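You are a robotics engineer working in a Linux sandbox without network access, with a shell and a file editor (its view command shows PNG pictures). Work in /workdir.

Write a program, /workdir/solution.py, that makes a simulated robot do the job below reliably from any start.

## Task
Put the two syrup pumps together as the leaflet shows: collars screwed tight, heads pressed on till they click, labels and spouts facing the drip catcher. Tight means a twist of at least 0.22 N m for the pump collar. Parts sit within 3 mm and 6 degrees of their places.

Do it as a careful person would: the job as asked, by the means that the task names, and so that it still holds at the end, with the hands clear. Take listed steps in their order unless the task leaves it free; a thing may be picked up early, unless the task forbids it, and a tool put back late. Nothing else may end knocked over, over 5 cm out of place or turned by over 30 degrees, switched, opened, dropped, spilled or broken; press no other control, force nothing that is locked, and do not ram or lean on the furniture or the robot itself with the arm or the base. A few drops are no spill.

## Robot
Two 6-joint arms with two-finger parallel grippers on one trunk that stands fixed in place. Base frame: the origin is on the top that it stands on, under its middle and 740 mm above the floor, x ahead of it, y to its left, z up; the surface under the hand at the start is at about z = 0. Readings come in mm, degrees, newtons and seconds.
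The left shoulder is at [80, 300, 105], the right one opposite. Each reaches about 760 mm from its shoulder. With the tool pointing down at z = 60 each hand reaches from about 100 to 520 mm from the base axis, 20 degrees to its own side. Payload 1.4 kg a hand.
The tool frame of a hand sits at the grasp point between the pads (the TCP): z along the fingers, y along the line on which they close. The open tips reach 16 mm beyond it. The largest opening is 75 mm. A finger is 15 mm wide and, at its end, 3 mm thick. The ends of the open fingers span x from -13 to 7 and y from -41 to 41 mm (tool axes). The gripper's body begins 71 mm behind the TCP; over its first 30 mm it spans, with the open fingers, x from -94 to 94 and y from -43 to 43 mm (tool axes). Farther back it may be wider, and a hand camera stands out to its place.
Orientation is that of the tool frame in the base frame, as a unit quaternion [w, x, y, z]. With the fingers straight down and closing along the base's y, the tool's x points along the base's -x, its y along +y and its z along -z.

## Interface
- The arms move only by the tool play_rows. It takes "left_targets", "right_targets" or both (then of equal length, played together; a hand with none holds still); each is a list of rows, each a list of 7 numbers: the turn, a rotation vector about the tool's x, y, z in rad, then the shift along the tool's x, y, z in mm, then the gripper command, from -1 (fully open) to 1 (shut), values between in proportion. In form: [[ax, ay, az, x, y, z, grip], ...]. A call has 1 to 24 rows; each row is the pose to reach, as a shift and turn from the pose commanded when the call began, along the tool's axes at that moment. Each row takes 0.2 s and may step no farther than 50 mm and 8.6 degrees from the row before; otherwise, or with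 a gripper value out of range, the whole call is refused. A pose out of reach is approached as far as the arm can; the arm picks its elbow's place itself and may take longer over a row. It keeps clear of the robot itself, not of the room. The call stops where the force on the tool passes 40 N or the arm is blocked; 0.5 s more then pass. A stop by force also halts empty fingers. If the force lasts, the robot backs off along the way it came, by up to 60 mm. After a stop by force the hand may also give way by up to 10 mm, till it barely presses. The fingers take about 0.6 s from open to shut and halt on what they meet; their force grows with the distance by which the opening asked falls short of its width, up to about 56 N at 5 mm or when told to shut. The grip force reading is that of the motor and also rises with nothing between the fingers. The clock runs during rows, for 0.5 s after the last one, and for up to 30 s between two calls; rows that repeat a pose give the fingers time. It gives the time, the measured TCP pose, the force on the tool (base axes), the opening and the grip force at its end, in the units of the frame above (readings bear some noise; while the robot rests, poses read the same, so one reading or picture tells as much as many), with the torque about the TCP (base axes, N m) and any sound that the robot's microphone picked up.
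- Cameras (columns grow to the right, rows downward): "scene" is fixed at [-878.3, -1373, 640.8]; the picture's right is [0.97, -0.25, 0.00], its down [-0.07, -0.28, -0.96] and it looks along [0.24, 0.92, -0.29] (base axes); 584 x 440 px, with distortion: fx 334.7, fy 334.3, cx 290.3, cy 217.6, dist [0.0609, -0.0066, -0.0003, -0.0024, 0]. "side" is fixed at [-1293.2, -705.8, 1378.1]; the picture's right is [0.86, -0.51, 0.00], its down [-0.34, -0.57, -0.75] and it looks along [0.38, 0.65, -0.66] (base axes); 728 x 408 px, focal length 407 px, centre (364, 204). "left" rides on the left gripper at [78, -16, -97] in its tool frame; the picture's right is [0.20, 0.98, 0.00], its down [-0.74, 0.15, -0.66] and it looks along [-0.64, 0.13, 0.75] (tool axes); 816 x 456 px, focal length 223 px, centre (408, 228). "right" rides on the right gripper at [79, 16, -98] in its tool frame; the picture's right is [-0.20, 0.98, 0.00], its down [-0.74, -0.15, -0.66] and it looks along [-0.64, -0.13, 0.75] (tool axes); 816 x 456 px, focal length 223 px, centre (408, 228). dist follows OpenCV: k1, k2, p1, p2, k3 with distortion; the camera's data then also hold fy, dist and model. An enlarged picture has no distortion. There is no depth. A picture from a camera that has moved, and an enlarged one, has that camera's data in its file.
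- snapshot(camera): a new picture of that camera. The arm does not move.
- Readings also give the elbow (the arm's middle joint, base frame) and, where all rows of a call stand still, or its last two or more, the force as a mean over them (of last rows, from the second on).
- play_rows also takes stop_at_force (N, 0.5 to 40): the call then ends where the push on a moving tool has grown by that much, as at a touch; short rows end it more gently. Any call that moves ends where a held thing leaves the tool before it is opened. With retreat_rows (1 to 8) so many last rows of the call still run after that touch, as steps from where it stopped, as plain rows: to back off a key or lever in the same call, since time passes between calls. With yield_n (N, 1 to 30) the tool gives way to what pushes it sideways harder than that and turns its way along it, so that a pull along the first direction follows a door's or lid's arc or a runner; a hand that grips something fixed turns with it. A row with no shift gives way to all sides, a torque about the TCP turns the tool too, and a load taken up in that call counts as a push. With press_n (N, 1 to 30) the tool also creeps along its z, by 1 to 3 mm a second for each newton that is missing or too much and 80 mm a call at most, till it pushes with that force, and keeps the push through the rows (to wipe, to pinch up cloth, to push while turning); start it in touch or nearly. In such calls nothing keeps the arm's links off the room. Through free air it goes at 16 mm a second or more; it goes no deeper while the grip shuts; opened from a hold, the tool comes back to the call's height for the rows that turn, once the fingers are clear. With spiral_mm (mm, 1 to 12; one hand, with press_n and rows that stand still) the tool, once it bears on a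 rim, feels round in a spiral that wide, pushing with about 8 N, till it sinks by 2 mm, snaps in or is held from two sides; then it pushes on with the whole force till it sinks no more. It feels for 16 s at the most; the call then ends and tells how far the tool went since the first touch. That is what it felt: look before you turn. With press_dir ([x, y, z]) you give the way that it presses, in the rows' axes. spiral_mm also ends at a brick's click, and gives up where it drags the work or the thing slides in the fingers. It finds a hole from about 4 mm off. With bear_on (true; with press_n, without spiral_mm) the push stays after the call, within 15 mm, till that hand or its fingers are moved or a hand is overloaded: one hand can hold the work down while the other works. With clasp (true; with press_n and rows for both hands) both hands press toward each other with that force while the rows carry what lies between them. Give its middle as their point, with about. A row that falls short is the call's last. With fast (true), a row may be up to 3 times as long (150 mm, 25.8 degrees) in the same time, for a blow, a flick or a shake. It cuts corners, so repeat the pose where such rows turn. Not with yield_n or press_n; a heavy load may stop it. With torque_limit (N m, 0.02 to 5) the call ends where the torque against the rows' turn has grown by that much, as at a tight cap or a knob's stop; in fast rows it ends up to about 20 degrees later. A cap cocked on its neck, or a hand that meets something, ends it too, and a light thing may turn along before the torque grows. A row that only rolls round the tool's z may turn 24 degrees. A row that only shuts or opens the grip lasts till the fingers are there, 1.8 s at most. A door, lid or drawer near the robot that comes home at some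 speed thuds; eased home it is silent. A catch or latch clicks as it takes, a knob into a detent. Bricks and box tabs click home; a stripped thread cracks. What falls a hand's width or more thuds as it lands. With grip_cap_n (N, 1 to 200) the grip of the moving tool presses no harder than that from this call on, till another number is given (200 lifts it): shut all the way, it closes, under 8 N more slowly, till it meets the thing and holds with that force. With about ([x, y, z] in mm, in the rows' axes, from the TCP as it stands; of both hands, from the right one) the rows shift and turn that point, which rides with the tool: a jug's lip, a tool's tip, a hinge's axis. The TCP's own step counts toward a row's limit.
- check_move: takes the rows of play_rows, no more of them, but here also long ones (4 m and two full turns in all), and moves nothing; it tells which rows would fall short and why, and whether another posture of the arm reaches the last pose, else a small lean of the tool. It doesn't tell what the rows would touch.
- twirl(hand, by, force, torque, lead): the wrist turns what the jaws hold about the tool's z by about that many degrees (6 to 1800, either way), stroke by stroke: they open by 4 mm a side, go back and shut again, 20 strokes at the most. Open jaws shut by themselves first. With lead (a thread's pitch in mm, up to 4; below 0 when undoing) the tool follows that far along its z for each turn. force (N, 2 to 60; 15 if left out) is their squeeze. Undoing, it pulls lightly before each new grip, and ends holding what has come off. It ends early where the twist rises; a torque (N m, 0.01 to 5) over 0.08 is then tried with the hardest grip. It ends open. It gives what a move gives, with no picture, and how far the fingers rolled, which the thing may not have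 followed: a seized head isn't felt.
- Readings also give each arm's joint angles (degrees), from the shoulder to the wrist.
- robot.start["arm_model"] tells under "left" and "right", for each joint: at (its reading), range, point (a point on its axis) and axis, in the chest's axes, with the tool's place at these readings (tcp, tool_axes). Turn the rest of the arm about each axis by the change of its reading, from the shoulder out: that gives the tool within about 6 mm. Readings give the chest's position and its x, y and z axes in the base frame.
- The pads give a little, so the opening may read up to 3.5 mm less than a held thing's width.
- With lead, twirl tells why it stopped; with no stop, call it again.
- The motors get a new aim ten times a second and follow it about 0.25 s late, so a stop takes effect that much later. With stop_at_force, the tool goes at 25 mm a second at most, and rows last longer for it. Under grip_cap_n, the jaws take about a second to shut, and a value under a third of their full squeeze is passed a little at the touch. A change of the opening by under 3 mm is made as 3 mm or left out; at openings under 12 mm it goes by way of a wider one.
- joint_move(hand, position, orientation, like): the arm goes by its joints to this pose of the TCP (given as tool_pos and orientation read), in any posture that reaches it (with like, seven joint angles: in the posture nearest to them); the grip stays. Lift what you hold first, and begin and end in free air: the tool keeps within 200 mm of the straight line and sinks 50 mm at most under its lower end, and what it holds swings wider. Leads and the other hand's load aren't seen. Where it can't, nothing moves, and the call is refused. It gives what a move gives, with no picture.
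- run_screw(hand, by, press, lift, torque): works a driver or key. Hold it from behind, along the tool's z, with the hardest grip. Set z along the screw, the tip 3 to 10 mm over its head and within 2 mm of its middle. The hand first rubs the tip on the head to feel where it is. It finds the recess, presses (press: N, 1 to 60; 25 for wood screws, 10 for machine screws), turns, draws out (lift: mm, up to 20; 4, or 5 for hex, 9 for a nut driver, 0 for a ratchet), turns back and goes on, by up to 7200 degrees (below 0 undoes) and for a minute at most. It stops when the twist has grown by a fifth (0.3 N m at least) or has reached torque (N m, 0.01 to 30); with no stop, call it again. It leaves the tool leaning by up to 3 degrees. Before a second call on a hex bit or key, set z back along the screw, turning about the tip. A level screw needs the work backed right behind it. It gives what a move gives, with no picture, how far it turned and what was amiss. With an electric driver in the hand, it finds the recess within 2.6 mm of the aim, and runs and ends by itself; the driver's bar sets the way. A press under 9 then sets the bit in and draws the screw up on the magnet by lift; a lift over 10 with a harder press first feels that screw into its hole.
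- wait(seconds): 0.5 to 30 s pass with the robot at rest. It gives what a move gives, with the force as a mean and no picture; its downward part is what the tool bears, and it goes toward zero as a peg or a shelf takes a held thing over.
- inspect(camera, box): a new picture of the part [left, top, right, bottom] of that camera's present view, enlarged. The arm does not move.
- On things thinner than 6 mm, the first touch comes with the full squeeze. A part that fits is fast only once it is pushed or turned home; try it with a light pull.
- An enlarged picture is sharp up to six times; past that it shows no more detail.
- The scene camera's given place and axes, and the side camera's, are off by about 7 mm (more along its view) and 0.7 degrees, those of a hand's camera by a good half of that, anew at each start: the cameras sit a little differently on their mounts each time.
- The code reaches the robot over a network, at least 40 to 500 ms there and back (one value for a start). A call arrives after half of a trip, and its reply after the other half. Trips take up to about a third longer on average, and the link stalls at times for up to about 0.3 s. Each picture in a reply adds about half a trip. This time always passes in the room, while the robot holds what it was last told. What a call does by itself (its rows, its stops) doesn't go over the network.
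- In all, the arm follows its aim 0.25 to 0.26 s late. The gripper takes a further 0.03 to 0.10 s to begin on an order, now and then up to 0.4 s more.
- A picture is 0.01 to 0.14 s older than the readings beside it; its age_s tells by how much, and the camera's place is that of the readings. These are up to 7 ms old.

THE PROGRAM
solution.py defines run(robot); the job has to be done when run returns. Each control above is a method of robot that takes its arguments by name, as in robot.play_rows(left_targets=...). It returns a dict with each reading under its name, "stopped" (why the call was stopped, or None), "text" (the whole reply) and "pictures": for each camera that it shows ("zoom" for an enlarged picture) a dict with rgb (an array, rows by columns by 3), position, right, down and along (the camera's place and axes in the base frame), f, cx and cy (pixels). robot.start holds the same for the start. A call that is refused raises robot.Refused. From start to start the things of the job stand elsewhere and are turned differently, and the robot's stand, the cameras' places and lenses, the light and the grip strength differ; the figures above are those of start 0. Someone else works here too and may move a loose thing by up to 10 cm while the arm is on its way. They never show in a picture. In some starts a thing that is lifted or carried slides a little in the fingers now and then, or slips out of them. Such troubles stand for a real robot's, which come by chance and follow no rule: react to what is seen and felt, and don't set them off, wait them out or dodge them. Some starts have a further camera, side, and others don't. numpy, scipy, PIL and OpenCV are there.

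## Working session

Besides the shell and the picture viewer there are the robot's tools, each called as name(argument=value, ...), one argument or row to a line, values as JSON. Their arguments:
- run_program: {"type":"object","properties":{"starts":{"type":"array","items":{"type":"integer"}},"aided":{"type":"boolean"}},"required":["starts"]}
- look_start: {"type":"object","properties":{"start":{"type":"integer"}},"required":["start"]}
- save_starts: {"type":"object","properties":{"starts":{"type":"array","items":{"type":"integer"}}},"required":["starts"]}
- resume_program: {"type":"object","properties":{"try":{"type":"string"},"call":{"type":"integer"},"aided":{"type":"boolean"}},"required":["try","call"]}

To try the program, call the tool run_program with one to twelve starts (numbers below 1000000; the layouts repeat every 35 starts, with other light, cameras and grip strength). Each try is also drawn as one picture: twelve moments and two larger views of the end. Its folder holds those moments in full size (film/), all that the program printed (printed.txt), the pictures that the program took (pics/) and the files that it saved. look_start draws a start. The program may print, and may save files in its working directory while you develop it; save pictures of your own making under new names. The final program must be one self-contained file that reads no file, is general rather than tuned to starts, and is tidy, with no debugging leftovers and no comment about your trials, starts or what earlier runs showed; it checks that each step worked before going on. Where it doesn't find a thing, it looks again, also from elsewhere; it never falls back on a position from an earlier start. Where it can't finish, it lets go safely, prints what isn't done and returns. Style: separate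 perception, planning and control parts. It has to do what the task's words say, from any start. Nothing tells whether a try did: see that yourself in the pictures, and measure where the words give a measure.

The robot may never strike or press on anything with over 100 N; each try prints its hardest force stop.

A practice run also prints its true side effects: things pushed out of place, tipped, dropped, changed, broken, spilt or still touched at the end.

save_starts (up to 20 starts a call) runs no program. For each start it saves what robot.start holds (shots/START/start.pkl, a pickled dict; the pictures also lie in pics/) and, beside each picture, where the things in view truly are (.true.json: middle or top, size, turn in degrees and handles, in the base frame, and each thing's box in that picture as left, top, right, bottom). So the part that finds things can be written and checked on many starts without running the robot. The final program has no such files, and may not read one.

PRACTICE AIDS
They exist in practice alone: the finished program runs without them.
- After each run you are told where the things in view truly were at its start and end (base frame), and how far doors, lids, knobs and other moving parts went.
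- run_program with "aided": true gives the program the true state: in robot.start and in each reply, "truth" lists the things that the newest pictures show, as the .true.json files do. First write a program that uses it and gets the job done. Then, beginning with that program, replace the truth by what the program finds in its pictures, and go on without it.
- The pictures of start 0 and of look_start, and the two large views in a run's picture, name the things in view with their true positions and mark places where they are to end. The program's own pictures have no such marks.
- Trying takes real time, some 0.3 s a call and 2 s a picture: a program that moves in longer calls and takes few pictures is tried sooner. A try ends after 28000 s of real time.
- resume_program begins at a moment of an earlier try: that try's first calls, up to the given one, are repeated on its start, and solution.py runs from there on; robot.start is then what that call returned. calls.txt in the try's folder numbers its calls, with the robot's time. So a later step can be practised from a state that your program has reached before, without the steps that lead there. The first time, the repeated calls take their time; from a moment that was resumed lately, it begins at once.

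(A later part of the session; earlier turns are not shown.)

run_program(
  starts=[47,48,49,50,51,52,53,54,35,37,45,40],
  aided=true,
)

```text
start 47: the program ran to its end; ended at 1641 s after 1223 calls; force stops 0; side effects: none; picture: runs/020_start47/film.png
truly, at the start (base frame, mm): syrup stand middle [370.0, 101.0, 24.0], turned -91.0 degrees; drip catcher middle [182.0, 93.0, 9.0], turned -17.0 degrees; brown sugar jar middle [322.0, 333.0, 67.0], turned -142.0 degrees; pump barrel middle [368.0, 484.0, 11.0], turned 75.0 degrees; honey jar middle [113.0, -51.0, 67.0], turned -162.0 degrees; pump barrel middle [439.0, -143.0, 11.0], turned 5.0 degrees; pump plunger middle [242.0, -60.0, 46.0], turned -91.0 degrees; pump collar middle [364.0, 407.0, 16.0], turned -94.0 degrees; pump head middle [378.0, 230.0, 14.0], turned 81.0 degrees; pump collar middle [550.0, -269.0, 16.0], turned 48.0 degrees; pump head middle [117.0, -163.0, 14.0], turned 117.0 degrees; leaflet middle [551.0, 237.0, 133.0], turned -90.0 degrees; rice box cover middle [363.0, -450.0, 18.0], turned -90.0 degrees; parts drainer middle [213.0, 299.0, 24.0], turned -92.0 degrees; long divider middle [231.0, -450.0, 24.0], turned -90.0 degrees; short divider middle [195.0, -450.0, 24.0], turned -90.0 degrees
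truly, at the end (base frame, mm): syrup stand middle [370.0, 101.0, 24.0], turned -91.0 degrees; drip catcher middle [339.0, 103.0, 17.0], turned -91.0 degrees; brown sugar jar middle [401.0, 147.0, 75.0], turned -93.0 degrees; pump barrel middle [400.0, 54.0, 90.0], turned 59.0 degrees; honey jar middle [400.0, 55.0, 75.0], turned -92.0 degrees; pump barrel middle [401.0, 147.0, 90.0], turned 142.0 degrees; pump plunger middle [399.0, 55.0, 159.0], turned -137.0 degrees; pump collar middle [401.0, 147.0, 146.0], turned 61.0 degrees; pump head middle [379.0, 148.0, 198.0], turned -91.0 degrees; pump collar middle [400.0, 55.0, 146.0], turned -143.0 degrees; pump head middle [377.0, 55.0, 198.0], turned -91.0 degrees; long divider middle [231.0, -450.0, 24.0], turned -90.0 degrees; short divider middle [195.0, -450.0, 24.0], turned -90.0 degrees; short divider middle [159.0, -450.0, 24.0], turned -90.0 degrees; divider stand middle [195.0, -450.0, 9.0], turned -90.0 degrees
Setback: the right arm was held up: a pose was out of reach.
Both pumps are assembled.

start 48: the program ran to its end; ended at 1898 s after 1256 calls; force stops 0; side effects: none; picture: runs/020_start48/film.png
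truly, at the start (base frame, mm): syrup stand middle [416.0, 0.0, 24.0], turned -90.0 degrees; drip catcher middle [250.0, 5.0, 9.0], turned -105.0 degrees; brown sugar jar middle [417.0, 343.0, 67.0], turned -171.0 degrees; pump barrel middle [350.0, 195.0, 15.0], turned -133.0 degrees; pump spring middle [351.0, 116.0, 15.0], turned 133.0 degrees; pump plunger middle [295.0, 202.0, 46.0], turned -90.0 degrees; honey jar middle [468.0, -199.0, 67.0], turned -9.0 degrees; pump barrel middle [517.0, -339.0, 17.0], turned 22.0 degrees; pump spring middle [374.0, -159.0, 15.0], turned 102.0 degrees; pump plunger middle [258.0, -247.0, 46.0], turned -79.0 degrees; pump collar middle [73.0, 139.0, 16.0], turned 172.0 degrees; pump head middle [190.0, 163.0, 14.0], turned -104.0 degrees; pump collar middle [387.0, -300.0, 16.0], turned 109.0 degrees; pump head middle [267.0, -385.0, 22.0], turned 61.0 degrees; parts drainer middle [295.0, 230.0, 24.0], turned -90.0 degrees; parts drainer middle [263.0, -275.0, 24.0], turned -79.0 degrees
truly, at the end (base frame, mm): syrup stand middle [416.0, 0.0, 24.0], turned -90.0 degrees; drip catcher middle [385.0, 0.0, 17.0], turned -90.0 degrees; brown sugar jar middle [446.0, 46.0, 75.0], turned -91.0 degrees; pump barrel middle [446.0, 46.0, 90.0], turned 0.0 degrees; pump spring middle [447.0, 47.0, 107.0], turned 178.0 degrees; pump plunger middle [446.0, 47.0, 159.0], turned -103.0 degrees; honey jar middle [446.0, -46.0, 75.0], turned -91.0 degrees; pump barrel middle [447.0, -46.0, 90.0], turned 91.0 degrees; pump plunger middle [446.0, -46.0, 159.0], turned -37.0 degrees; pump collar middle [446.0, -46.0, 146.0], turned -167.0 degrees; pump head middle [424.0, 47.0, 198.0], turned -91.0 degrees; pump collar middle [446.0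, 46.0, 146.0], turned 12.0 degrees; pump head middle [424.0, -46.0, 198.0], turned -90.0 degrees; short divider middle [209.0, -550.0, 24.0], turned -90.0 degrees; short divider middle [245.0, -550.0, 24.0], turned -90.0 degrees; long divider middle [281.0, -550.0, 24.0], turned -90.0 degrees
Setback: the spring can't be put down as it is held.
Both pumps are assembled.

start 49: the program ran to its end; ended at 561 s after 359 calls; force stops 0; side effects: none; picture: runs/020_start49/film.png
truly, at the start (base frame, mm): syrup stand middle [403.0, 154.0, 24.0], turned -98.0 degrees; drip catcher middle [266.0, 165.0, 9.0], turned -87.0 degrees; brown sugar jar middle [172.0, 374.0, 67.0], turned 78.0 degrees; pump barrel middle [260.0, 446.0, 20.0], turned -135.0 degrees; pump spring middle [411.0, 345.0, 15.0], turned 71.0 degrees; pump plunger middle [295.0, 352.0, 46.0], turned -90.0 degrees; honey jar middle [426.0, -82.0, 67.0], turned -37.0 degrees; pump barrel middle [585.0, -134.0, 11.0], turned -153.0 degrees; pump spring middle [463.0, -13.0, 15.0], turned -94.0 degrees; pump collar middle [428.0, 420.0, 16.0], turned -16.0 degrees; pump head middle [174.0, 81.0, 14.0], turned 1.0 degrees; pump collar middle [109.0, -147.0, 16.0], turned 78.0 degrees; pump head middle [179.0, -10.0, 14.0], turned -12.0 degrees; rice box cover middle [413.0, -400.0, 18.0], turned -90.0 degrees; parts drainer middle [295.0, 380.0, 24.0], turned -90.0 degrees; long divider middle [281.0, -400.0, 24.0], turned -90.0 degrees
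truly, at the end (base frame, mm): syrup stand middle [403.0, 154.0, 24.0], turned -98.0 degrees; drip catcher middle [371.0, 160.0, 17.0], turned -98.0 degrees; brown sugar jar middle [440.0, 195.0, 75.0], turned -98.0 degrees; pump barrel middle [440.0, 195.0, 91.0], turned 83.0 degrees; pump spring middle [411.0, 345.0, 15.0], turned 71.0 degrees; pump plunger middle [295.0, 352.0, 46.0], turned -90.0 degrees; honey jar middle [427.0, 104.0, 75.0], turned -98.0 degrees; pump barrel middle [643.0, -121.0, 11.0], turned 176.0 degrees; pump spring middle [463.0, -13.0, 15.0], turned -94.0 degrees; pump collar middle [428.0, 420.0, 16.0], turned -16.0 degrees; pump head middle [174.0, 81.0, 14.0], turned 1.0 degrees; pump collar middle [109.0, -147.0, 16.0], turned 78.0 degrees; pump head middle [179.0, -10.0, 14.0], turned -12.0 degrees; short divider middle [245.0, -400.0, 24.0], turned -90.0 degrees; short divider middle [209.0, -400.0, 24.0], turned -90.0 degrees; long divider middle [281.0, -400.0, 24.0], turned -90.0 degrees
Setback: the barrel slipped out of the fingers.
Setback: there is no way to bring the barrel to its place.
Setback: there is no way to bring the barrel to its place.
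Setback: there is no way to bring the barrel to its place.
Setback: there is no way to bring the barrel to its place.
Setback: there is no way to bring the barrel to its place.
Setback: there is no way to bring the barrel to its place.
Not done: fit the barrel of the honey jar; fit the spring of the brown jar; fit the spring of the honey jar; fit the plunger of the brown jar; fit the plunger of the honey jar; fit the collar of the brown jar; tighten the collar of the brown jar; fit the collar of the honey jar; tighten the collar of the honey jar; fit the head of the brown jar; fit the head of the honey jar; set the head of the brown jar right; set the head of the honey jar right; take the hands clear.

start 50: the program ran to its end; ended at 1795 s after 1173 calls; force stops 0; side effects: none; picture: runs/020_start50/film.png
truly, at the start (base frame, mm): syrup stand middle [411.0, 4.0, 24.0], turned -92.0 degrees; drip catcher middle [146.0, -89.0, 9.0], turned 71.0 degrees; brown sugar jar middle [395.0, 384.0, 67.0], turned -173.0 degrees; pump barrel middle [393.0, 222.0, 11.0], turned -107.0 degrees; pump spring middle [412.0, 130.0, 15.0], turned -178.0 degrees; honey jar middle [578.0, -128.0, 67.0], turned -111.0 degrees; pump barrel middle [305.0, -122.0, 11.0], turned -90.0 degrees; pump spring middle [466.0, -185.0, 15.0], turned -135.0 degrees; pump plunger middle [270.0, -260.0, 46.0], turned -88.0 degrees; pump collar middle [442.0, 300.0, 16.0], turned 97.0 degrees; pump head middle [263.0, -7.0, 14.0], turned 147.0 degrees; pump collar middle [450.0, -320.0, 16.0], turned 180.0 degrees; pump head middle [416.0, -166.0, 14.0], turned -176.0 degrees; parts drainer middle [271.0, -288.0, 24.0], turned -88.0 degrees; parts drainer middle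 [229.0, 204.0, 24.0], turned -117.0 degrees; leaflet middle [608.0, 170.0, 133.0], turned -91.0 degrees
truly, at the end (base frame, mm): syrup stand middle [411.0, 4.0, 24.0], turned -92.0 degrees; drip catcher middle [381.0, 5.0, 17.0], turned 88.0 degrees; brown sugar jar middle [443.0, 49.0, 75.0], turned -92.0 degrees; pump barrel middle [443.0, 49.0, 90.0], turned 9.0 degrees; pump spring middle [444.0, 50.0, 107.0], turned -138.0 degrees; honey jar middle [440.0, -43.0, 75.0], turned -93.0 degrees; pump barrel middle [440.0, -43.0, 90.0], turned 47.0 degrees; pump spring middle [439.0, -43.0, 107.0], turned 153.0 degrees; pump plunger middle [440.0, -43.0, 159.0], turned -64.0 degrees; pump collar middle [443.0, 49.0, 146.0], turned -85.0 degrees; pump head middle [421.0, 50.0, 198.0], turned -92.0 degrees; pump collar middle [440.0, -43.0, 146.0], turned 10.0 degrees; pump head middle [417.0, -43.0, 198.0], turned -91.0 degrees; short divider middle [209.0, -550.0, 24.0], turned -90.0 degrees; short divider middle [245.0, -550.0, 24.0], turned -90.0 degrees; long divider middle [281.0, -550.0, 24.0], turned -90.0 degrees
Both pumps are assembled.

start 51: the program ran to its end; ended at 1690 s after 1179 calls; force stops 0; side effects: none; picture: runs/020_start51/film.png
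truly, at the start (base frame, mm): syrup stand middle [416.0, 307.0, 24.0], turned -93.0 degrees; drip catcher middle [235.0, 249.0, 9.0], turned -24.0 degrees; brown sugar jar middle [140.0, 433.0, 67.0], turned 132.0 degrees; pump barrel middle [112.0, 567.0, 11.0], turned 111.0 degrees; pump plunger middle [295.0, 502.0, 46.0], turned -90.0 degrees; honey jar middle [602.0, 160.0, 67.0], turned 144.0 degrees; pump barrel middle [509.0, -11.0, 11.0], turned 135.0 degrees; pump plunger middle [269.0, 70.0, 46.0], turned -77.0 degrees; pump collar middle [425.0, 520.0, 16.0], turned 17.0 degrees; pump head middle [434.0, 622.0, 14.0], turned 173.0 degrees; pump collar middle [395.0, 139.0, 16.0], turned 169.0 degrees; pump head middle [133.0, 127.0, 14.0], turned -63.0 degrees; rice box cover middle [413.0, -250.0, 18.0], turned -90.0 degrees; long divider middle [281.0, -250.0, 24.0], turned -90.0 degrees; parts drainer middle [295.0, 530.0, 24.0], turned -90.0 degrees; short divider middle [245.0, -250.0, 24.0], turned -90.0 degrees
truly, at the end (base frame, mm): syrup stand middle [416.0, 307.0, 24.0], turned -93.0 degrees; drip catcher middle [386.0, 307.0, 17.0], turned -93.0 degrees; brown sugar jar middle [448.0, 351.0, 75.0], turned -94.0 degrees; pump barrel middle [444.0, 259.0, 90.0], turned 89.0 degrees; pump spring middle [448.0, 351.0, 107.0], turned -37.0 degrees; pump plunger middle [448.0, 352.0, 159.0], turned -157.0 degrees; honey jar middle [444.0, 259.0, 75.0], turned -94.0 degrees; pump barrel middle [449.0, 351.0, 90.0], turned 125.0 degrees; pump plunger middle [444.0, 259.0, 159.0], turned -83.0 degrees; pump collar middle [448.0, 351.0, 146.0], turned -112.0 degrees; pump head middle [426.0, 352.0, 198.0], turned -92.0 degrees; pump collar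 middle [444.0, 259.0, 146.0], turned 53.0 degrees; pump head middle [422.0, 260.0, 198.0], turned -93.0 degrees
Both pumps are assembled.

start 52: the program ran to its end; ended at 1855 s after 1158 calls; force stops 0; side effects: none; picture: runs/020_start52/film.png
truly, at the start (base frame, mm): syrup stand middle [400.0, 190.0, 24.0], turned 90.0 degrees; drip catcher middle [198.0, 171.0, 9.0], turned 15.0 degrees; brown sugar jar middle [419.0, 338.0, 67.0], turned -117.0 degrees; pump barrel middle [372.0, 427.0, 11.0], turned -98.0 degrees; pump spring middle [463.0, 486.0, 15.0], turned -22.0 degrees; pump plunger middle [207.0, 347.0, 46.0], turned -65.0 degrees; honey jar middle [151.0, -116.0, 67.0], turned -22.0 degrees; pump barrel middle [148.0, -6.0, 11.0], turned -134.0 degrees; pump spring middle [443.0, -150.0, 15.0], turned -23.0 degrees; pump collar middle [316.0, 352.0, 16.0], turned -53.0 degrees; pump head middle [320.0, 517.0, 14.0], turned 88.0 degrees; pump collar middle [603.0, 28.0, 16.0], turned 110.0 degrees; pump head middle [520.0, -66.0, 14.0], turned 175.0 degrees; rice box cover middle [413.0, -350.0, 18.0], turned -90.0 degrees; long divider middle [281.0, -350.0, 24.0], turned -90.0 degrees; short divider middle [245.0, -350.0, 24.0], turned -90.0 degrees
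truly, at the end (base frame, mm): syrup stand middle [401.0, 190.0, 24.0], turned 90.0 degrees; drip catcher middle [432.0, 190.0, 17.0], turned 90.0 degrees; brown sugar jar middle [371.0, 144.0, 75.0], turned 88.0 degrees; pump barrel middle [371.0, 236.0, 90.0], turned 139.0 degrees; pump plunger middle [372.0, 236.0, 159.0], turned -87.0 degrees; honey jar middle [371.0, 236.0, 75.0], turned 89.0 degrees; pump barrel middle [370.0, 143.0, 90.0], turned 119.0 degrees; pump plunger middle [371.0, 143.0, 160.0], turned -45.0 degrees; pump collar middle [371.0, 144.0, 146.0], turned 162.0 degrees; pump head middle [394.0, 236.0, 199.0], turned 90.0 degrees; pump collar middle [371.0, 236.0, 146.0], turned -102.0 degrees; pump head middle [394.0, 142.0, 198.0], turned 88.0 degrees; short divider middle [245.0, -350.0, 24.0], turned -90.0 degrees; short divider middle [209.0, -350.0, 24.0], turned -90.0 degrees; long divider middle [281.0, -350.0, 24.0], turned -90.0 degrees
Setback: the head isn't where it was.
Both pumps are assembled.

start 53: the program ran to its end; ended at 1715 s after 1260 calls; force stops 0; side effects: none; picture: runs/020_start53/film.png
truly, at the start (base frame, mm): syrup stand middle [391.0, 107.0, 24.0], turned -97.0 degrees; drip catcher middle [218.0, 70.0, 9.0], turned 40.0 degrees; brown sugar jar middle [576.0, -17.0, 67.0], turned -158.0 degrees; pump barrel middle [418.0, 402.0, 11.0], turned 36.0 degrees; pump spring middle [281.0, 500.0, 15.0], turned -117.0 degrees; pump plunger middle [295.0, 302.0, 46.0], turned -90.0 degrees; honey jar middle [402.0, -63.0, 67.0], turned -69.0 degrees; pump barrel middle [175.0, -369.0, 19.0], turned -175.0 degrees; pump spring middle [557.0, -80.0, 15.0], turned 121.0 degrees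; pump collar middle [190.0, 243.0, 16.0], turned -62.0 degrees; pump head middle [167.0, 350.0, 14.0], turned 4.0 degrees; pump collar middle [316.0, -148.0, 16.0], turned -140.0 degrees; pump head middle [292.0, -237.0, 14.0], turned 43.0 degrees; parts drainer middle [295.0, 330.0, 24.0], turned -90.0 degrees; rice box cover middle [413.0, -450.0, 18.0], turned -90.0 degrees; leaflet middle [592.0, 266.0, 133.0], turned -89.0 degrees
truly, at the end (base frame, mm): syrup stand middle [391.0, 107.0, 24.0], turned -97.0 degrees; drip catcher middle [359.0, 111.0, 17.0], turned 83.0 degrees; brown sugar jar middle [427.0, 149.0, 75.0], turned -99.0 degrees; pump barrel middle [427.0, 149.0, 90.0], turned 80.0 degrees; pump spring middle [416.0, 59.0, 107.0], turned -121.0 degrees; pump plunger middle [426.0, 149.0, 159.0], turned -54.0 degrees; honey jar middle [416.0, 58.0, 75.0], turned -97.0 degrees; pump barrel middle [416.0, 58.0, 90.0], turned 90.0 degrees; pump spring middle [426.0, 149.0, 107.0], turned 103.0 degrees; pump plunger middle [416.0, 58.0, 159.0], turned -50.0 degrees; pump collar middle [427.0, 149.0, 146.0], turned 29.0 degrees; pump head middle [404.0, 152.0, 198.0], turned -98.0 degrees; pump collar middle [416.0, 58.0, 146.0], turned 33.0 degrees; pump head middle [394.0, 61.0, 198.0], turned -98.0 degrees; long divider middle [249.0, -475.0, 24.0], turned -91.0 degrees; short divider middle [213.0, -475.0, 24.0], turned -91.0 degrees
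Both pumps are assembled.

start 54: the program ran to its end; ended at 455 s after 237 calls; force stops 0; side effects: none; picture: runs/020_start54/film.png
truly, at the start (base frame, mm): syrup stand middle [405.0, 106.0, 24.0], turned -94.0 degrees; drip catcher middle [107.0, 68.0, 9.0], turned 102.0 degrees; brown sugar jar middle [205.0, 378.0, 67.0], turned -157.0 degrees; pump barrel middle [286.0, 498.0, 11.0], turned 142.0 degrees; pump spring middle [404.0, 280.0, 15.0], turned -121.0 degrees; pump plunger middle [295.0, 302.0, 46.0], turned -90.0 degrees; honey jar middle [377.0, -77.0, 67.0], turned 2.0 degrees; pump barrel middle [590.0, -56.0, 11.0], turned 179.0 degrees; pump spring middle [357.0, -221.0, 15.0], turned 111.0 degrees; pump collar middle [448.0, 423.0, 16.0], turned -47.0 degrees; pump collar middle [275.0, 59.0, 16.0], turned 48.0 degrees; pump head middle [288.0, 147.0, 14.0], turned 171.0 degrees; parts drainer middle [295.0, 330.0, 24.0], turned -90.0 degrees; rice box cover middle [413.0, -450.0, 18.0], turned -90.0 degrees; leaflet middle [604.0, 280.0, 133.0], turned -90.0 degrees; long divider middle [281.0, -450.0, 24.0], turned -90.0 degrees
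truly, at the end (base frame, mm): syrup stand middle [405.0, 106.0, 24.0], turned -94.0 degrees; drip catcher middle [373.0, 109.0, 17.0], turned 86.0 degrees; brown sugar jar middle [437.0, 150.0, 75.0], turned -94.0 degrees; pump barrel middle [286.0, 498.0, 11.0], turned 142.0 degrees; pump spring middle [404.0, 280.0, 15.0], turned -121.0 degrees; honey jar middle [432.0, 58.0, 75.0], turned -94.0 degrees; pump barrel middle [590.0, -56.0, 11.0], turned 179.0 degrees; pump spring middle [357.0, -221.0, 15.0], turned 111.0 degrees; pump collar middle [448.0, 423.0, 16.0], turned -47.0 degrees; pump collar middle [275.0, 59.0, 16.0], turned 48.0 degrees; pump head middle [288.0, 147.0, 14.0], turned 171.0 degrees; short divider middle [209.0, -450.0, 24.0], turned -90.0 degrees; short divider middle [245.0, -450.0, 24.0], turned -90.0 degrees; long divider middle [281.0, -450.0, 24.0], turned -90.0 degrees
Setback: there is no way to bring the barrel to its place.
Setback: there is no way to bring the barrel to its place.
Setback: there is no way to bring the barrel to its place.
Setback: there is no way to bring the barrel to its place.
Setback: there is no way to bring the barrel to its place.
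Setback: there is no way to bring the barrel to its place.
Setback: there is no way to bring the barrel to its place.
Not done: fit the barrel of the brown jar; fit the barrel of the honey jar; fit the spring of the brown jar; fit the spring of the honey jar; fit the plunger of the brown jar; fit the plunger of the honey jar; fit the collar of the brown jar; tighten the collar of the brown jar; fit the collar of the honey jar; tighten the collar of the honey jar; fit the head of the brown jar; fit the head of the honey jar; set the head of the brown jar right; set the head of the honey jar right; take the hands clear.

start 35: the program ran to its end; ended at 1779 s after 1202 calls; force stops 0; side effects: none; picture: runs/020_start35/film.png
truly, at the start (base frame, mm): syrup stand middle [319.0, 16.0, 24.0], turned -95.0 degrees; drip catcher middle [195.0, 30.0, 9.0], turned -90.0 degrees; brown sugar jar middle [358.0, 180.0, 67.0], turned 85.0 degrees; pump barrel middle [145.0, 167.0, 11.0], turned -90.0 degrees; pump spring middle [339.0, 267.0, 15.0], turned 7.0 degrees; honey jar middle [545.0, -31.0, 67.0], turned -38.0 degrees; pump barrel middle [187.0, -313.0, 11.0], turned 109.0 degrees; pump plunger middle [290.0, -187.0, 46.0], turned -83.0 degrees; pump collar middle [30.0, 138.0, 16.0], turned 128.0 degrees; pump head middle [270.0, 194.0, 14.0], turned -111.0 degrees; pump collar middle [127.0, 34.0, 16.0], turned -169.0 degrees; pump head middle [404.0, -179.0, 14.0], turned 84.0 degrees; leaflet middle [532.0, 250.0, 133.0], turned -89.0 degrees; parts drainer middle [294.0, -215.0, 24.0], turned -83.0 degrees; parts drainer middle [235.0, 313.0, 24.0], turned -84.0 degrees; rice box cover middle [363.0, -500.0, 18.0], turned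 -90.0 degrees
truly, at the end (base frame, mm): syrup stand middle [319.0, 16.0, 24.0], turned -95.0 degrees; drip catcher middle [288.0, 18.0, 17.0], turned -95.0 degrees; brown sugar jar middle [353.0, 60.0, 75.0], turned -96.0 degrees; pump barrel middle [353.0, 59.0, 90.0], turned 135.0 degrees; pump spring middle [352.0, 60.0, 107.0], turned -14.0 degrees; pump plunger middle [353.0, 60.0, 159.0], turned -109.0 degrees; honey jar middle [345.0, -32.0, 75.0], turned -96.0 degrees; pump barrel middle [345.0, -33.0, 90.0], turned 76.0 degrees; pump plunger middle [344.0, -33.0, 159.0], turned -42.0 degrees; pump collar middle [345.0, -32.0, 146.0], turned -177.0 degrees; pump head middle [331.0, 62.0, 198.0], turned -95.0 degrees; pump collar middle [353.0, 60.0, 146.0], turned 99.0 degrees; pump head middle [322.0, -31.0, 198.0], turned -95.0 degrees; long divider middle [231.0, -500.0, 24.0], turned -90.0 degrees; short divider middle [195.0, -500.0, 24.0], turned -90.0 degrees; short divider middle [159.0, -500.0, 24.0], turned -90.0 degrees
Both pumps are assembled.

start 37: the program ran to its end; ended at 1734 s after 1193 calls; force stops 0; side effects: none; picture: runs/020_start37/film.png
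truly, at the start (base frame, mm): syrup stand middle [380.0, -29.0, 24.0], turned -87.0 degrees; drip catcher middle [112.0, -49.0, 9.0], turned -87.0 degrees; brown sugar jar middle [407.0, 130.0, 67.0], turned 164.0 degrees; pump barrel middle [278.0, 212.0, 14.0], turned -61.0 degrees; pump plunger middle [320.0, 198.0, 46.0], turned -92.0 degrees; honey jar middle [503.0, -178.0, 67.0], turned -176.0 degrees; pump barrel middle [208.0, -223.0, 14.0], turned -95.0 degrees; pump spring middle [339.0, -199.0, 15.0], turned 175.0 degrees; pump plunger middle [262.0, -271.0, 46.0], turned -84.0 degrees; pump collar middle [434.0, 325.0, 16.0], turned -74.0 degrees; pump head middle [271.0, 31.0, 14.0], turned 167.0 degrees; pump collar middle [626.0, -171.0, 16.0], turned 7.0 degrees; pump head middle [423.0, -320.0, 14.0], turned 70.0 degrees; parts drainer middle [321.0, 226.0, 24.0], turned -92.0 degrees; parts drainer middle [264.0, -299.0, 24.0], turned -84.0 degrees; leaflet middle [598.0, 156.0, 133.0], turned -88.0 degrees
truly, at the end (base frame, mm): syrup stand middle [380.0, -29.0, 24.0], turned -87.0 degrees; drip catcher middle [349.0, -31.0, 17.0], turned -87.0 degrees; brown sugar jar middle [408.0, 18.0, 75.0], turned -89.0 degrees; pump barrel middle [408.0, 18.0, 90.0], turned 25.0 degrees; pump plunger middle [407.0, 18.0, 159.0], turned -53.0 degrees; honey jar middle [412.0, -74.0, 75.0], turned -88.0 degrees; pump barrel middle [412.0, -74.0, 90.0], turned 131.0 degrees; pump spring middle [411.0, -75.0, 107.0], turned 148.0 degrees; pump plunger middle [412.0, -74.0, 159.0], turned -91.0 degrees; pump collar middle [412.0, -74.0, 146.0], turned 79.0 degrees; pump head middle [385.0, 17.0, 198.0], turned -88.0 degrees; pump collar middle [408.0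, 18.0, 146.0], turned -160.0 degrees; pump head middle [390.0, -75.0, 198.0], turned -88.0 degrees; short divider middle [209.0, -550.0, 24.0], turned -90.0 degrees; short divider middle [245.0, -550.0, 24.0], turned -90.0 degrees; long divider middle [281.0, -550.0, 24.0], turned -90.0 degrees
Both pumps are assembled.

start 45: the program ran to its end; ended at 1803 s after 1214 calls; force stops 0; side effects: none; picture: runs/020_start45/film.png
truly, at the start (base frame, mm): syrup stand middle [368.0, 78.0, 24.0], turned -87.0 degrees; drip catcher middle [134.0, 101.0, 9.0], turned 34.0 degrees; brown sugar jar middle [459.0, 264.0, 67.0], turned -101.0 degrees; pump barrel middle [340.0, 317.0, 15.0], turned -82.0 degrees; honey jar middle [397.0, -90.0, 67.0], turned 12.0 degrees; pump barrel middle [452.0, -223.0, 11.0], turned -28.0 degrees; pump spring middle [459.0, -95.0, 15.0], turned -30.0 degrees; pump collar middle [341.0, 461.0, 16.0], turned -162.0 degrees; pump head middle [122.0, 404.0, 14.0], turned 162.0 degrees; pump collar middle [588.0, -116.0, 16.0], turned 105.0 degrees; pump head middle [136.0, -58.0, 14.0], turned -131.0 degrees; parts drainer middle [282.0, 307.0, 24.0], turned -88.0 degrees; rice box cover middle [413.0, -450.0, 18.0], turned -90.0 degrees; parts drainer middle [281.0, -187.0, 24.0], turned -91.0 degrees; leaflet middle [606.0, 300.0, 133.0], turned -91.0 degrees; long divider middle [281.0, -450.0, 24.0], turned -90.0 degrees
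truly, at the end (base frame, mm): syrup stand middle [368.0, 78.0, 24.0], turned -87.0 degrees; drip catcher middle [338.0, 78.0, 17.0], turned 93.0 degrees; brown sugar jar middle [395.0, 126.0, 75.0], turned -88.0 degrees; pump barrel middle [396.0, 126.0, 90.0], turned 64.0 degrees; pump spring middle [399.0, 35.0, 107.0], turned -89.0 degrees; pump plunger middle [396.0, 126.0, 159.0], turned -158.0 degrees; honey jar middle [401.0, 34.0, 75.0], turned -88.0 degrees; pump barrel middle [401.0, 35.0, 90.0], turned 150.0 degrees; pump plunger middle [401.0, 35.0, 159.0], turned -28.0 degrees; pump collar middle [401.0, 34.0, 146.0], turned -85.0 degrees; pump head middle [379.0, 33.0, 198.0], turned -86.0 degrees; pump collar middle [395.0, 126.0, 146.0], turned -118.0 degrees; pump head middle [374.0, 125.0, 198.0], turned -86.0 degrees; short divider middle [209.0, -450.0, 24.0], turned -90.0 degrees; short divider middle [245.0, -450.0, 24.0], turned -90.0 degrees; long divider middle [281.0, -450.0, 24.0], turned -90.0 degrees
Setback: the barrel can't be put down as it is held.
Setback: there was no good place to put the barrel down.
Both pumps are assembled.

start 40: the program ran to its end; ended at 2047 s after 1256 calls; force stops 0; side effects: none; picture: runs/020_start40/film.png
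truly, at the start (base frame, mm): syrup stand middle [371.0, 226.0, 24.0], turned 3.0 degrees; drip catcher middle [140.0, 137.0, 9.0], turned -159.0 degrees; brown sugar jar middle [152.0, 406.0, 67.0], turned -76.0 degrees; pump barrel middle [233.0, 306.0, 11.0], turned -7.0 degrees; pump plunger middle [295.0, 402.0, 46.0], turned -90.0 degrees; honey jar middle [431.0, -92.0, 67.0], turned -11.0 degrees; pump barrel middle [514.0, 30.0, 11.0], turned 88.0 degrees; pump spring middle [355.0, -31.0, 15.0], turned -150.0 degrees; pump plunger middle [295.0, -42.0, 46.0], turned -90.0 degrees; pump collar middle [452.0, 468.0, 16.0], turned 87.0 degrees; pump head middle [162.0, 256.0, 14.0], turned -1.0 degrees; pump collar middle [638.0, 10.0, 16.0], turned 83.0 degrees; pump head middle [144.0, -72.0, 14.0], turned 41.0 degrees; rice box cover middle [413.0, -350.0, 18.0], turned -90.0 degrees; long divider middle [281.0, -350.0, 24.0], turned -90.0 degrees; short divider middle [245.0, -350.0, 24.0], turned -90.0 degrees
truly, at the end (base frame, mm): syrup stand middle [371.0, 226.0, 24.0], turned 3.0 degrees; drip catcher middle [373.0, 195.0, 17.0], turned 3.0 degrees; brown sugar jar middle [324.0, 254.0, 75.0], turned 2.0 degrees; pump barrel middle [324.0, 254.0, 90.0], turned 67.0 degrees; pump plunger middle [324.0, 253.0, 159.0], turned -35.0 degrees; honey jar middle [415.0, 258.0, 75.0], turned 1.0 degrees; pump barrel middle [415.0, 258.0, 90.0], turned 57.0 degrees; pump spring middle [324.0, 255.0, 107.0], turned -60.0 degrees; pump plunger middle [416.0, 257.0, 159.0], turned -133.0 degrees; pump collar middle [324.0, 254.0, 146.0], turned -153.0 degrees; pump head middle [325.0, 230.0, 198.0], turned 2.0 degrees; pump collar middle [415.0, 258.0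, 146.0], turned -157.0 degrees; pump head middle [416.0, 235.0, 199.0], turned 1.0 degrees; short divider middle [245.0, -350.0, 24.0], turned -90.0 degrees; short divider middle [209.0, -350.0, 24.0], turned -90.0 degrees; long divider middle [281.0, -350.0, 24.0], turned -90.0 degrees
Setback: the head isn't where it was.
Both pumps are assembled.
```

```bash
cd /workdir && export OMP_NUM_THREADS=1; cat > sb.sh <<'P'
#!/bin/bash
# sb.sh run [before] [after] [max] : context of setbacks
grep -v -e '^ ' -e '^Setback' -e '^Mislaid' -e '^Unreach' -e '^$' -e '   lower' -e '   turn' -e '   press' -e '^solution' runs/$1/notes.txt | sed 's/Traceback.*//' | grep -m ${4:-2} -B${2:-6} -A${3:-6} SETBACK | cut -c1-140
P
chmod +x sb.sh; for s in 49 47 48 45; do echo == $s; ./sb.sh 020_start$s 6 5; done; python3 pl.py 020_start54:3:barrel
```

```text
== 49
330 t509 CHECKPOINT 4
330 t509 STEP 5 fit the barrel of the honey jar
330 t509 move barrel right tilt 80 final True
334 t521 #64 measure barrel s0.76 n162 d[ 0.5  0.2 -0.4 -0.7 -3.  -1.2] at [ 609.3 -200.2    3.7]
337 t524 #65 measure barrel s0.70 n154 d[-0.1 -0.1 -0.  -0.4  0.4 -0.3] at [ 608.9 -199.9    3.5]
344 t534 gripped 31.2 of 32.4 miss 2.6
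345 t536 SETBACK the barrel slipped out of the fingers^^^^^^^^^^^^^^^^^^^^^^^^^^^^^^^^^^^^^^^^^^^^^^^^^^^^^^^^^^^^
<run_path>.Mislaid: the barrel slipped out of the fingers
354 t547 doubted []
354 t547 found barrel s1.12 lean 86 at [ 637.8 -126.    11. ]
354 t547 searched around [ 579.4 -140.5]: missing []
354 t547 STEP 5 fit the barrel of the honey jar
354 t547 SETBACK there is no way to bring the barrel to its place^
<run_path>.Setback: there is no way to bring the barrel to its place
356 t552 STEP 5 fit the barrel of the honey jar
356 t552 SETBACK there is no way to bring the barrel to its place^
<run_path>.Setback: there is no way to bring the barrel to its place
358 t554 STEP 5 fit the barrel of the honey jar
== 47
410 t586 #63 measure barrel s0.81 n207 d[-0.1 -0.  -0.   2.2  0.1  0.5] at [403.8 144.6  25.1]
411 t586 #64 measure spring s0.49 n83 d[-0.4 -0.2  0.   0.7  0.3  0.5] at [403.  144.7  89.9]
411 t586 #65 measure spring s0.63 n97 d[-0.5  1.2  0.   2.   1.1  4.6] at [403.9 145.5  94. ]
411 t586 CHECKPOINT 6
411 t586 STEP 7 fit the spring of the honey jar
411 t586 move spring right tilt 30 final True
415 t601 SETBACK the right arm was held up: a pose was out of reachile "solution.py", line 2113, in travel_to
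<run_path>.Setback: the right arm was held up: a pose was out of reach
419 t605 STEP 7 fit the spring of the honey jar
419 t605 move spring right tilt 30 final True
422 t613 #66 measure spring s0.70 n165 d[ 0.1 -0.  -0.   1.  -1.7 -0.4] at [138.7 169.3  -1.8]
429 t620 #67 measure spring s0.68 n166 d[ 0.  -0.1 -0.  -0.1  0.   0. ] at [139.1 168.6  -1.1]
== 48
467 t765 STEP 7 fit the spring of the honey jar
467 t765 move spring right tilt 30 final True
471 t779 #80 measure spring s0.69 n167 d[ 0.  -0.1 -0.   0.  -3.5 -1. ] at [ 380.2 -155.8    0.3]
474 t783 #81 measure spring s0.67 n170 d[ 0.   0.1  0.  -0.1  0.1 -0.5] at [ 379.8 -154.4   -1.1]
476 t787 gripped 13.9 of 14.0 miss 2.4
478 t789 #82 held spring s0.75 n98 d[-0.4  1.2  0.2 -0.6  1.  -1.4] at [ 377.3 -154.8   19.8]
478 t789 SETBACK the spring can't be put down as it is heldon.py", line 2889, in g
<run_path>.Unreachable: the spring can't be put down as it is held
483 t794 #83 held spring s0.71 n101 d[ 0.2 -2.5 -0.1 -0.6 -0.1  1. ] at [ 375.8 -151.9   39.9]
485 t800 #84 held spring s0.75 n114 d[-0.1  0.9  0.1  0.4 -0.5 -0.6] at [ 370.3 -144.5   24.3]
496 t814 #85 measure spring s0.73 n168 d[ 0.  -0.1  0.   1.9  0.6 -0.6] at [ 373.1 -142.5   -0.6]
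496 t814 STEP 7 fit the spring of the honey jar
== 45
227 t364 STEP 4 fit the barrel of the brown jar
227 t364 move barrel left tilt 80 final False
230 t388 #32 measure barrel s0.80 n217 d[-0.2  1.2 -0.1  0.9 -0.3  0.3] at [404.7 333.    4.7]
233 t391 #33 measure barrel s0.76 n217 d[-0.   0.   0.  -0.1 -0.3 -0.3] at [404.6 332.7   4.4]
236 t396 gripped 21.1 of 22.0 miss 2.4
238 t398 #34 held barrel s0.73 n195 d[0.  0.1 0.1 0.1 0.1 0.1] at [403.6 331.5  23.5]
238 t398 SETBACK the barrel can't be put down as it is held2745, in fit
<run_path>.Unreachable: the barrel can't be put down as it is held
241 t401 #35 held barrel s0.73 n195 d[-0.  -0.   0.1 -0.1 -0.3  0.2] at [403.4 331.2  44.6]
252 t418 SETBACK there was no good place to put the barrel down
<run_path>.Mislaid: there was no good place to put the barrel down
261 t430 doubted []
261 t430 found barrel s1.15 lean 81 at [339.5 319.9  16.6]
261 t430 searched around [340.1 319.3]: missing []
261 t430 STEP 4 fit the barrel of the brown jar
barrel [296. 499.  12.] lean 90 start [62  0] [ 0. inf] end [36 29] [0.1 0.2] direct 0.5 ('left', True) 1s
barrel [601. -56.  12.] lean 86 start [0 0] [inf inf] end [36 29] [0.1 0.2] direct inf None 1s
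```

```bash
cd /workdir && export OMP_NUM_THREADS=1; for s in 52 40; do echo == $s; ./sb.sh 020_start$s 4 16; done; python3 stats.py 020
```

```text
== 52
1040 t1653 #148 measure head s0.89 n184 d[-0.1  0.  -0.   1.7  1.4  0.7] at [414.2  -5.1   0.8]
1040 t1653 move head left tilt 40 final True
1044 t1666 #149 measure head s0.03 n169 d[-0.1  0.1  1.6  0.9  1.4  0.8] at [415.4  -4.2   1.6]
1044 t1666 #150 measure head s0.04 n173 d[-0.2  0.1 -3.2 -7.5  0.2 -3.8] at [406.1  -3.9  -3. ]
1044 t1666 SETBACK the head isn't where it wasine 2889, in g
<run_path>.Mislaid: the head isn't where it was
1053 t1686 doubted []
1053 t1686 found head s1.17 lean 3 at [486.7 -31.2  15.3]
1053 t1686 searched around [433.4   5.8]: missing []
1053 t1686 STEP 14 fit the head of the brown jar
1053 t1686 move head left tilt 50 final True
1058 t1707 #151 measure head s0.63 n179 d[ 0.2 -0.7 -5.3  0.8 -1.8 -2.5] at [466.5 -41.2   0.2]
1061 t1711 #152 measure head s0.74 n174 d[ 0.1 -0.8 -0.1  0.3  0.1  0.4] at [467.  -41.    0.3]
1063 t1715 gripped 26.9 of 28.0 miss 2.8
1065 t1717 #153 held head s0.78 n129 d[-0.2  0.2 -0.6 -0.5  0.4  0.2] at [468.7 -40.9  20.4]
1067 t1723 #154 held head s0.73 n129 d[-0.1 -0.1 -0.1  0.   0.2 -0.1] at [369.5 138.5 210.6]
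1068 t1723 #155 measure brown jar s0.66 n53 d[-0.3  0.  -1.   0.6 -0.2 -0.8] at [369.1 140.4   7.2]
1069 t1723 #156 measure collar s0.89 n166 d[-0.1 -0.1  0.  -0.5  0.4  0.5] at [368.7 141.4 130.8]
1070 t1723 #157 measure plunger s0.78 n108 d[-0.   0.   0.  -0.6 -0.7 -0.1] at [368.  140.8 121.8]
1072 t1727 #158 held head s0.78 n128 d[ 1.   0.2  0.9 -0.5 -0.4  0.8] at [368.4 139.7 208.8]
1073 t1727 #159 measure brown jar s0.70 n64 d[-0.3 -0.2  0.1  0.2 -0.  -0.2] at [369.5 140.    7. ]
== 40
1069 t1705 STEP 14 fit the head of the brown jar
1069 t1705 move head left tilt 13 final False
1072 t1722 #148 measure head s0.04 n159 d[-0.  -0.   0.2 -2.3  0.3 -0.2] at [150.8 277.6   0.3]
1072 t1722 #149 measure head s0.04 n158 d[ 0.1  0.   1.  -2.7 -2.6  0. ] at [150.1 274.7   0.5]
1072 t1722 SETBACK the head isn't where it wasine 2889, in g
<run_path>.Mislaid: the head isn't where it was
1087 t1761 doubted []
1087 t1761 found head s1.19 lean 1 at [222.2 234.   12.5]
1087 t1761 searched around [152.6 255.3]: missing []
1087 t1761 STEP 14 fit the head of the brown jar
1087 t1761 move head left tilt 10 final False
1090 t1776 #150 measure head s0.82 n174 d[-0.1 -0.  -0.4  0.4  0.7  0.1] at [221.9 257.   -0.4]
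1096 t1784 #151 measure head s0.87 n174 d[-0.2 -0.  -0.  -0.1 -0.5  0.3] at [221.8 256.5  -0.2]
1099 t1790 gripped 27.0 of 28.0 miss 0.9
1101 t1792 #152 held head s0.86 n157 d[ 0.1  1.1  0.   0.5  0.2 -0.8] at [220.2 256.   21.6]
1103 t1798 #153 held head s0.81 n158 d[ 0.1  0.1  0.1  0.2  0.3 -0.1] at [178.7 511.1  26.7]
1117 t1818 #154 measure head s0.85 n175 d[-0.  -0.   0.3 -0.4  2.4 -0.3] at [178.5 517.9  -0.3]
1117 t1818 move head left tilt 50 final True
1120 t1825 #155 measure head s0.90 n186 d[ 0.  -0.   0.1  0.8  0.2  0.7] at [179.3 518.1   0.3]
1123 t1829 #156 measure head s0.91 n178 d[ 0.1 -0.1 -0.  -0.2 -0.3  0.2] at [179.1 517.9   0.5]
1128 t1837 gripped 27.0 of 28.0 miss 0.9
('held', 'barrel') 77 [0.65 0.68 0.75]
('held', 'catcher') 36 [0.62 0.64 0.68]
('held', 'collar') 60 [0.8  0.83 0.86]
('held', 'head') 84 [0.66 0.77 0.81]
('held', 'jar') 86 [0.68 0.7  0.77]
('held', 'plunger') 60 [0.68 0.73 0.78]
('held', 'spring') 63 [0.68 0.7  0.75]
('measure', 'barrel') 245 [0.7  0.76 0.82]
('measure', 'catcher') 36 [0.61 0.64 0.74]
('measure', 'collar') 248 [0.77 0.8  0.85]
('measure', 'head') 118 [0.67 0.78 0.83]
('measure', 'jar') 335 [0.   0.53 0.68]
('measure', 'plunger') 140 [0.61 0.63 0.75]
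('measure', 'spring') 63 [0.48 0.61 0.67]
('measure', 'stand') 119 [0.   0.   0.71]
rests jar 24 side [0.83 2.56] z [-3.2 -0.1  1.5]
rests barrel 21 side [0.82 2.12] z [-3.8  0.   2.6]
rests plunger 20 side [1.2  2.38] z [-0.6  0.1  1.1]
rests collar 20 side [1.28 2.62] z [-0.1  0.5  1.8]
rests head 20 side [0.93 1.7 ] z [0.6  1.05 1.6 ]
start35 step 4 call 305 measure jar s0.00 n0 f42
start35 step 4 call 312 measure jar s0.00 n0 f46
start35 step 5 call 369 measure jar s0.00 n0 f54
start35 step 5 call 375 measure jar s0.00 n0 f57
start37 step 5 call 330 measure jar s0.00 n0 f45
start37 step 5 call 336 measure jar s0.00 n0 f48
start40 step 5 call 347 measure jar s0.00 n0 f53
start40 step 5 call 354 measure jar s0.00 n0 f57
start40 step 14 call 1072 measure head s0.04 n159 f148
start45 step 3 call 178 measure stand s0.00 n0 f25
start45 step 3 call 186 measure stand s0.00 n0 f29
start45 step 4 call 301 measure jar s0.00 n0 f48
start45 step 4 call 309 measure jar s0.00 n0 f52
start45 step 5 call 371 measure jar s0.00 n0 f59
start45 step 5 call 376 measure jar s0.00 n0 f62
start47 step 4 call 216 measure jar s0.00 n0 f35
start47 step 4 call 224 measure jar s0.00 n0 f38
start47 step 5 call 290 measure jar s0.00 n0 f47
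start47 step 5 call 295 measure jar s0.00 n0 f50
start48 step 2 call 112 measure stand s0.00 n0 f18
start48 step 2 call 114 measure stand s0.00 n0 f20
start48 step 2 call 117 measure stand s0.00 n0 f22
start48 step 2 call 126 measure stand s0.00 n0 f25
start48 step 2 call 128 measure stand s0.00 n0 f27
start48 step 2 call 131 measure stand s0.00 n0 f29
start48 step 5 call 367 measure jar s0.00 n0 f62
start48 step 5 call 372 measure jar s0.00 n0 f65
start49 step 2 call 149 measure stand s0.00 n0 f23
start49 step 2 call 151 measure stand s0.00 n0 f25
start49 step 2 call 154 measure stand s0.00 n0 f27
start49 step 2 call 163 measure stand s0.00 n0 f30
start49 step 2 call 165 measure stand s0.00 n0 f32
start49 step 2 call 168 measure stand s0.00 n0 f34
start49 step 3 call 218 measure stand s0.00 n0 f43
start49 step 3 call 221 measure stand s0.00 n0 f45
start49 step 3 call 228 measure stand s0.00 n0 f48
start49 step 3 call 230 measure stand s0.00 n0 f50
start49 step 3 call 233 measure stand s0.00 n0 f52
start49 step 4 call 275 measure jar s0.00 n0 f59
start49 step 4 call 282 measure jar s0.00 n0 f62
start51 step 4 call 295 measure jar s0.00 n0 f42
start51 step 4 call 303 measure jar s0.00 n0 f45
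start51 step 5 call 361 measure jar s0.00 n0 f52
start51 step 5 call 367 measure jar s0.00 n0 f55
start52 step 3 call 166 measure stand s0.00 n0 f23
start52 step 3 call 168 measure stand s0.00 n0 f25
start52 step 3 call 171 measure stand s0.00 n0 f27
start52 step 3 call 180 measure stand s0.00 n0 f30
start52 step 3 call 182 measure stand s0.00 n0 f32
start52 step 3 call 185 measure stand s0.00 n0 f34
start52 step 4 call 231 measure jar s0.00 n0 f41
start52 step 4 call 239 measure jar s0.00 n0 f44
start52 step 14 call 1044 measure head s0.04 n173 f150
start53 step 2 call 122 measure stand s0.00 n0 f18
start53 step 2 call 133 measure stand s0.00 n0 f22
start53 step 2 call 135 measure stand s0.00 n0 f24
start53 step 4 call 262 measure jar s0.00 n0 f40
start53 step 4 call 269 measure jar s0.00 n0 f43
start53 step 5 call 327 measure jar s0.00 n0 f50
start53 step 5 call 335 measure jar s0.00 n0 f53
```

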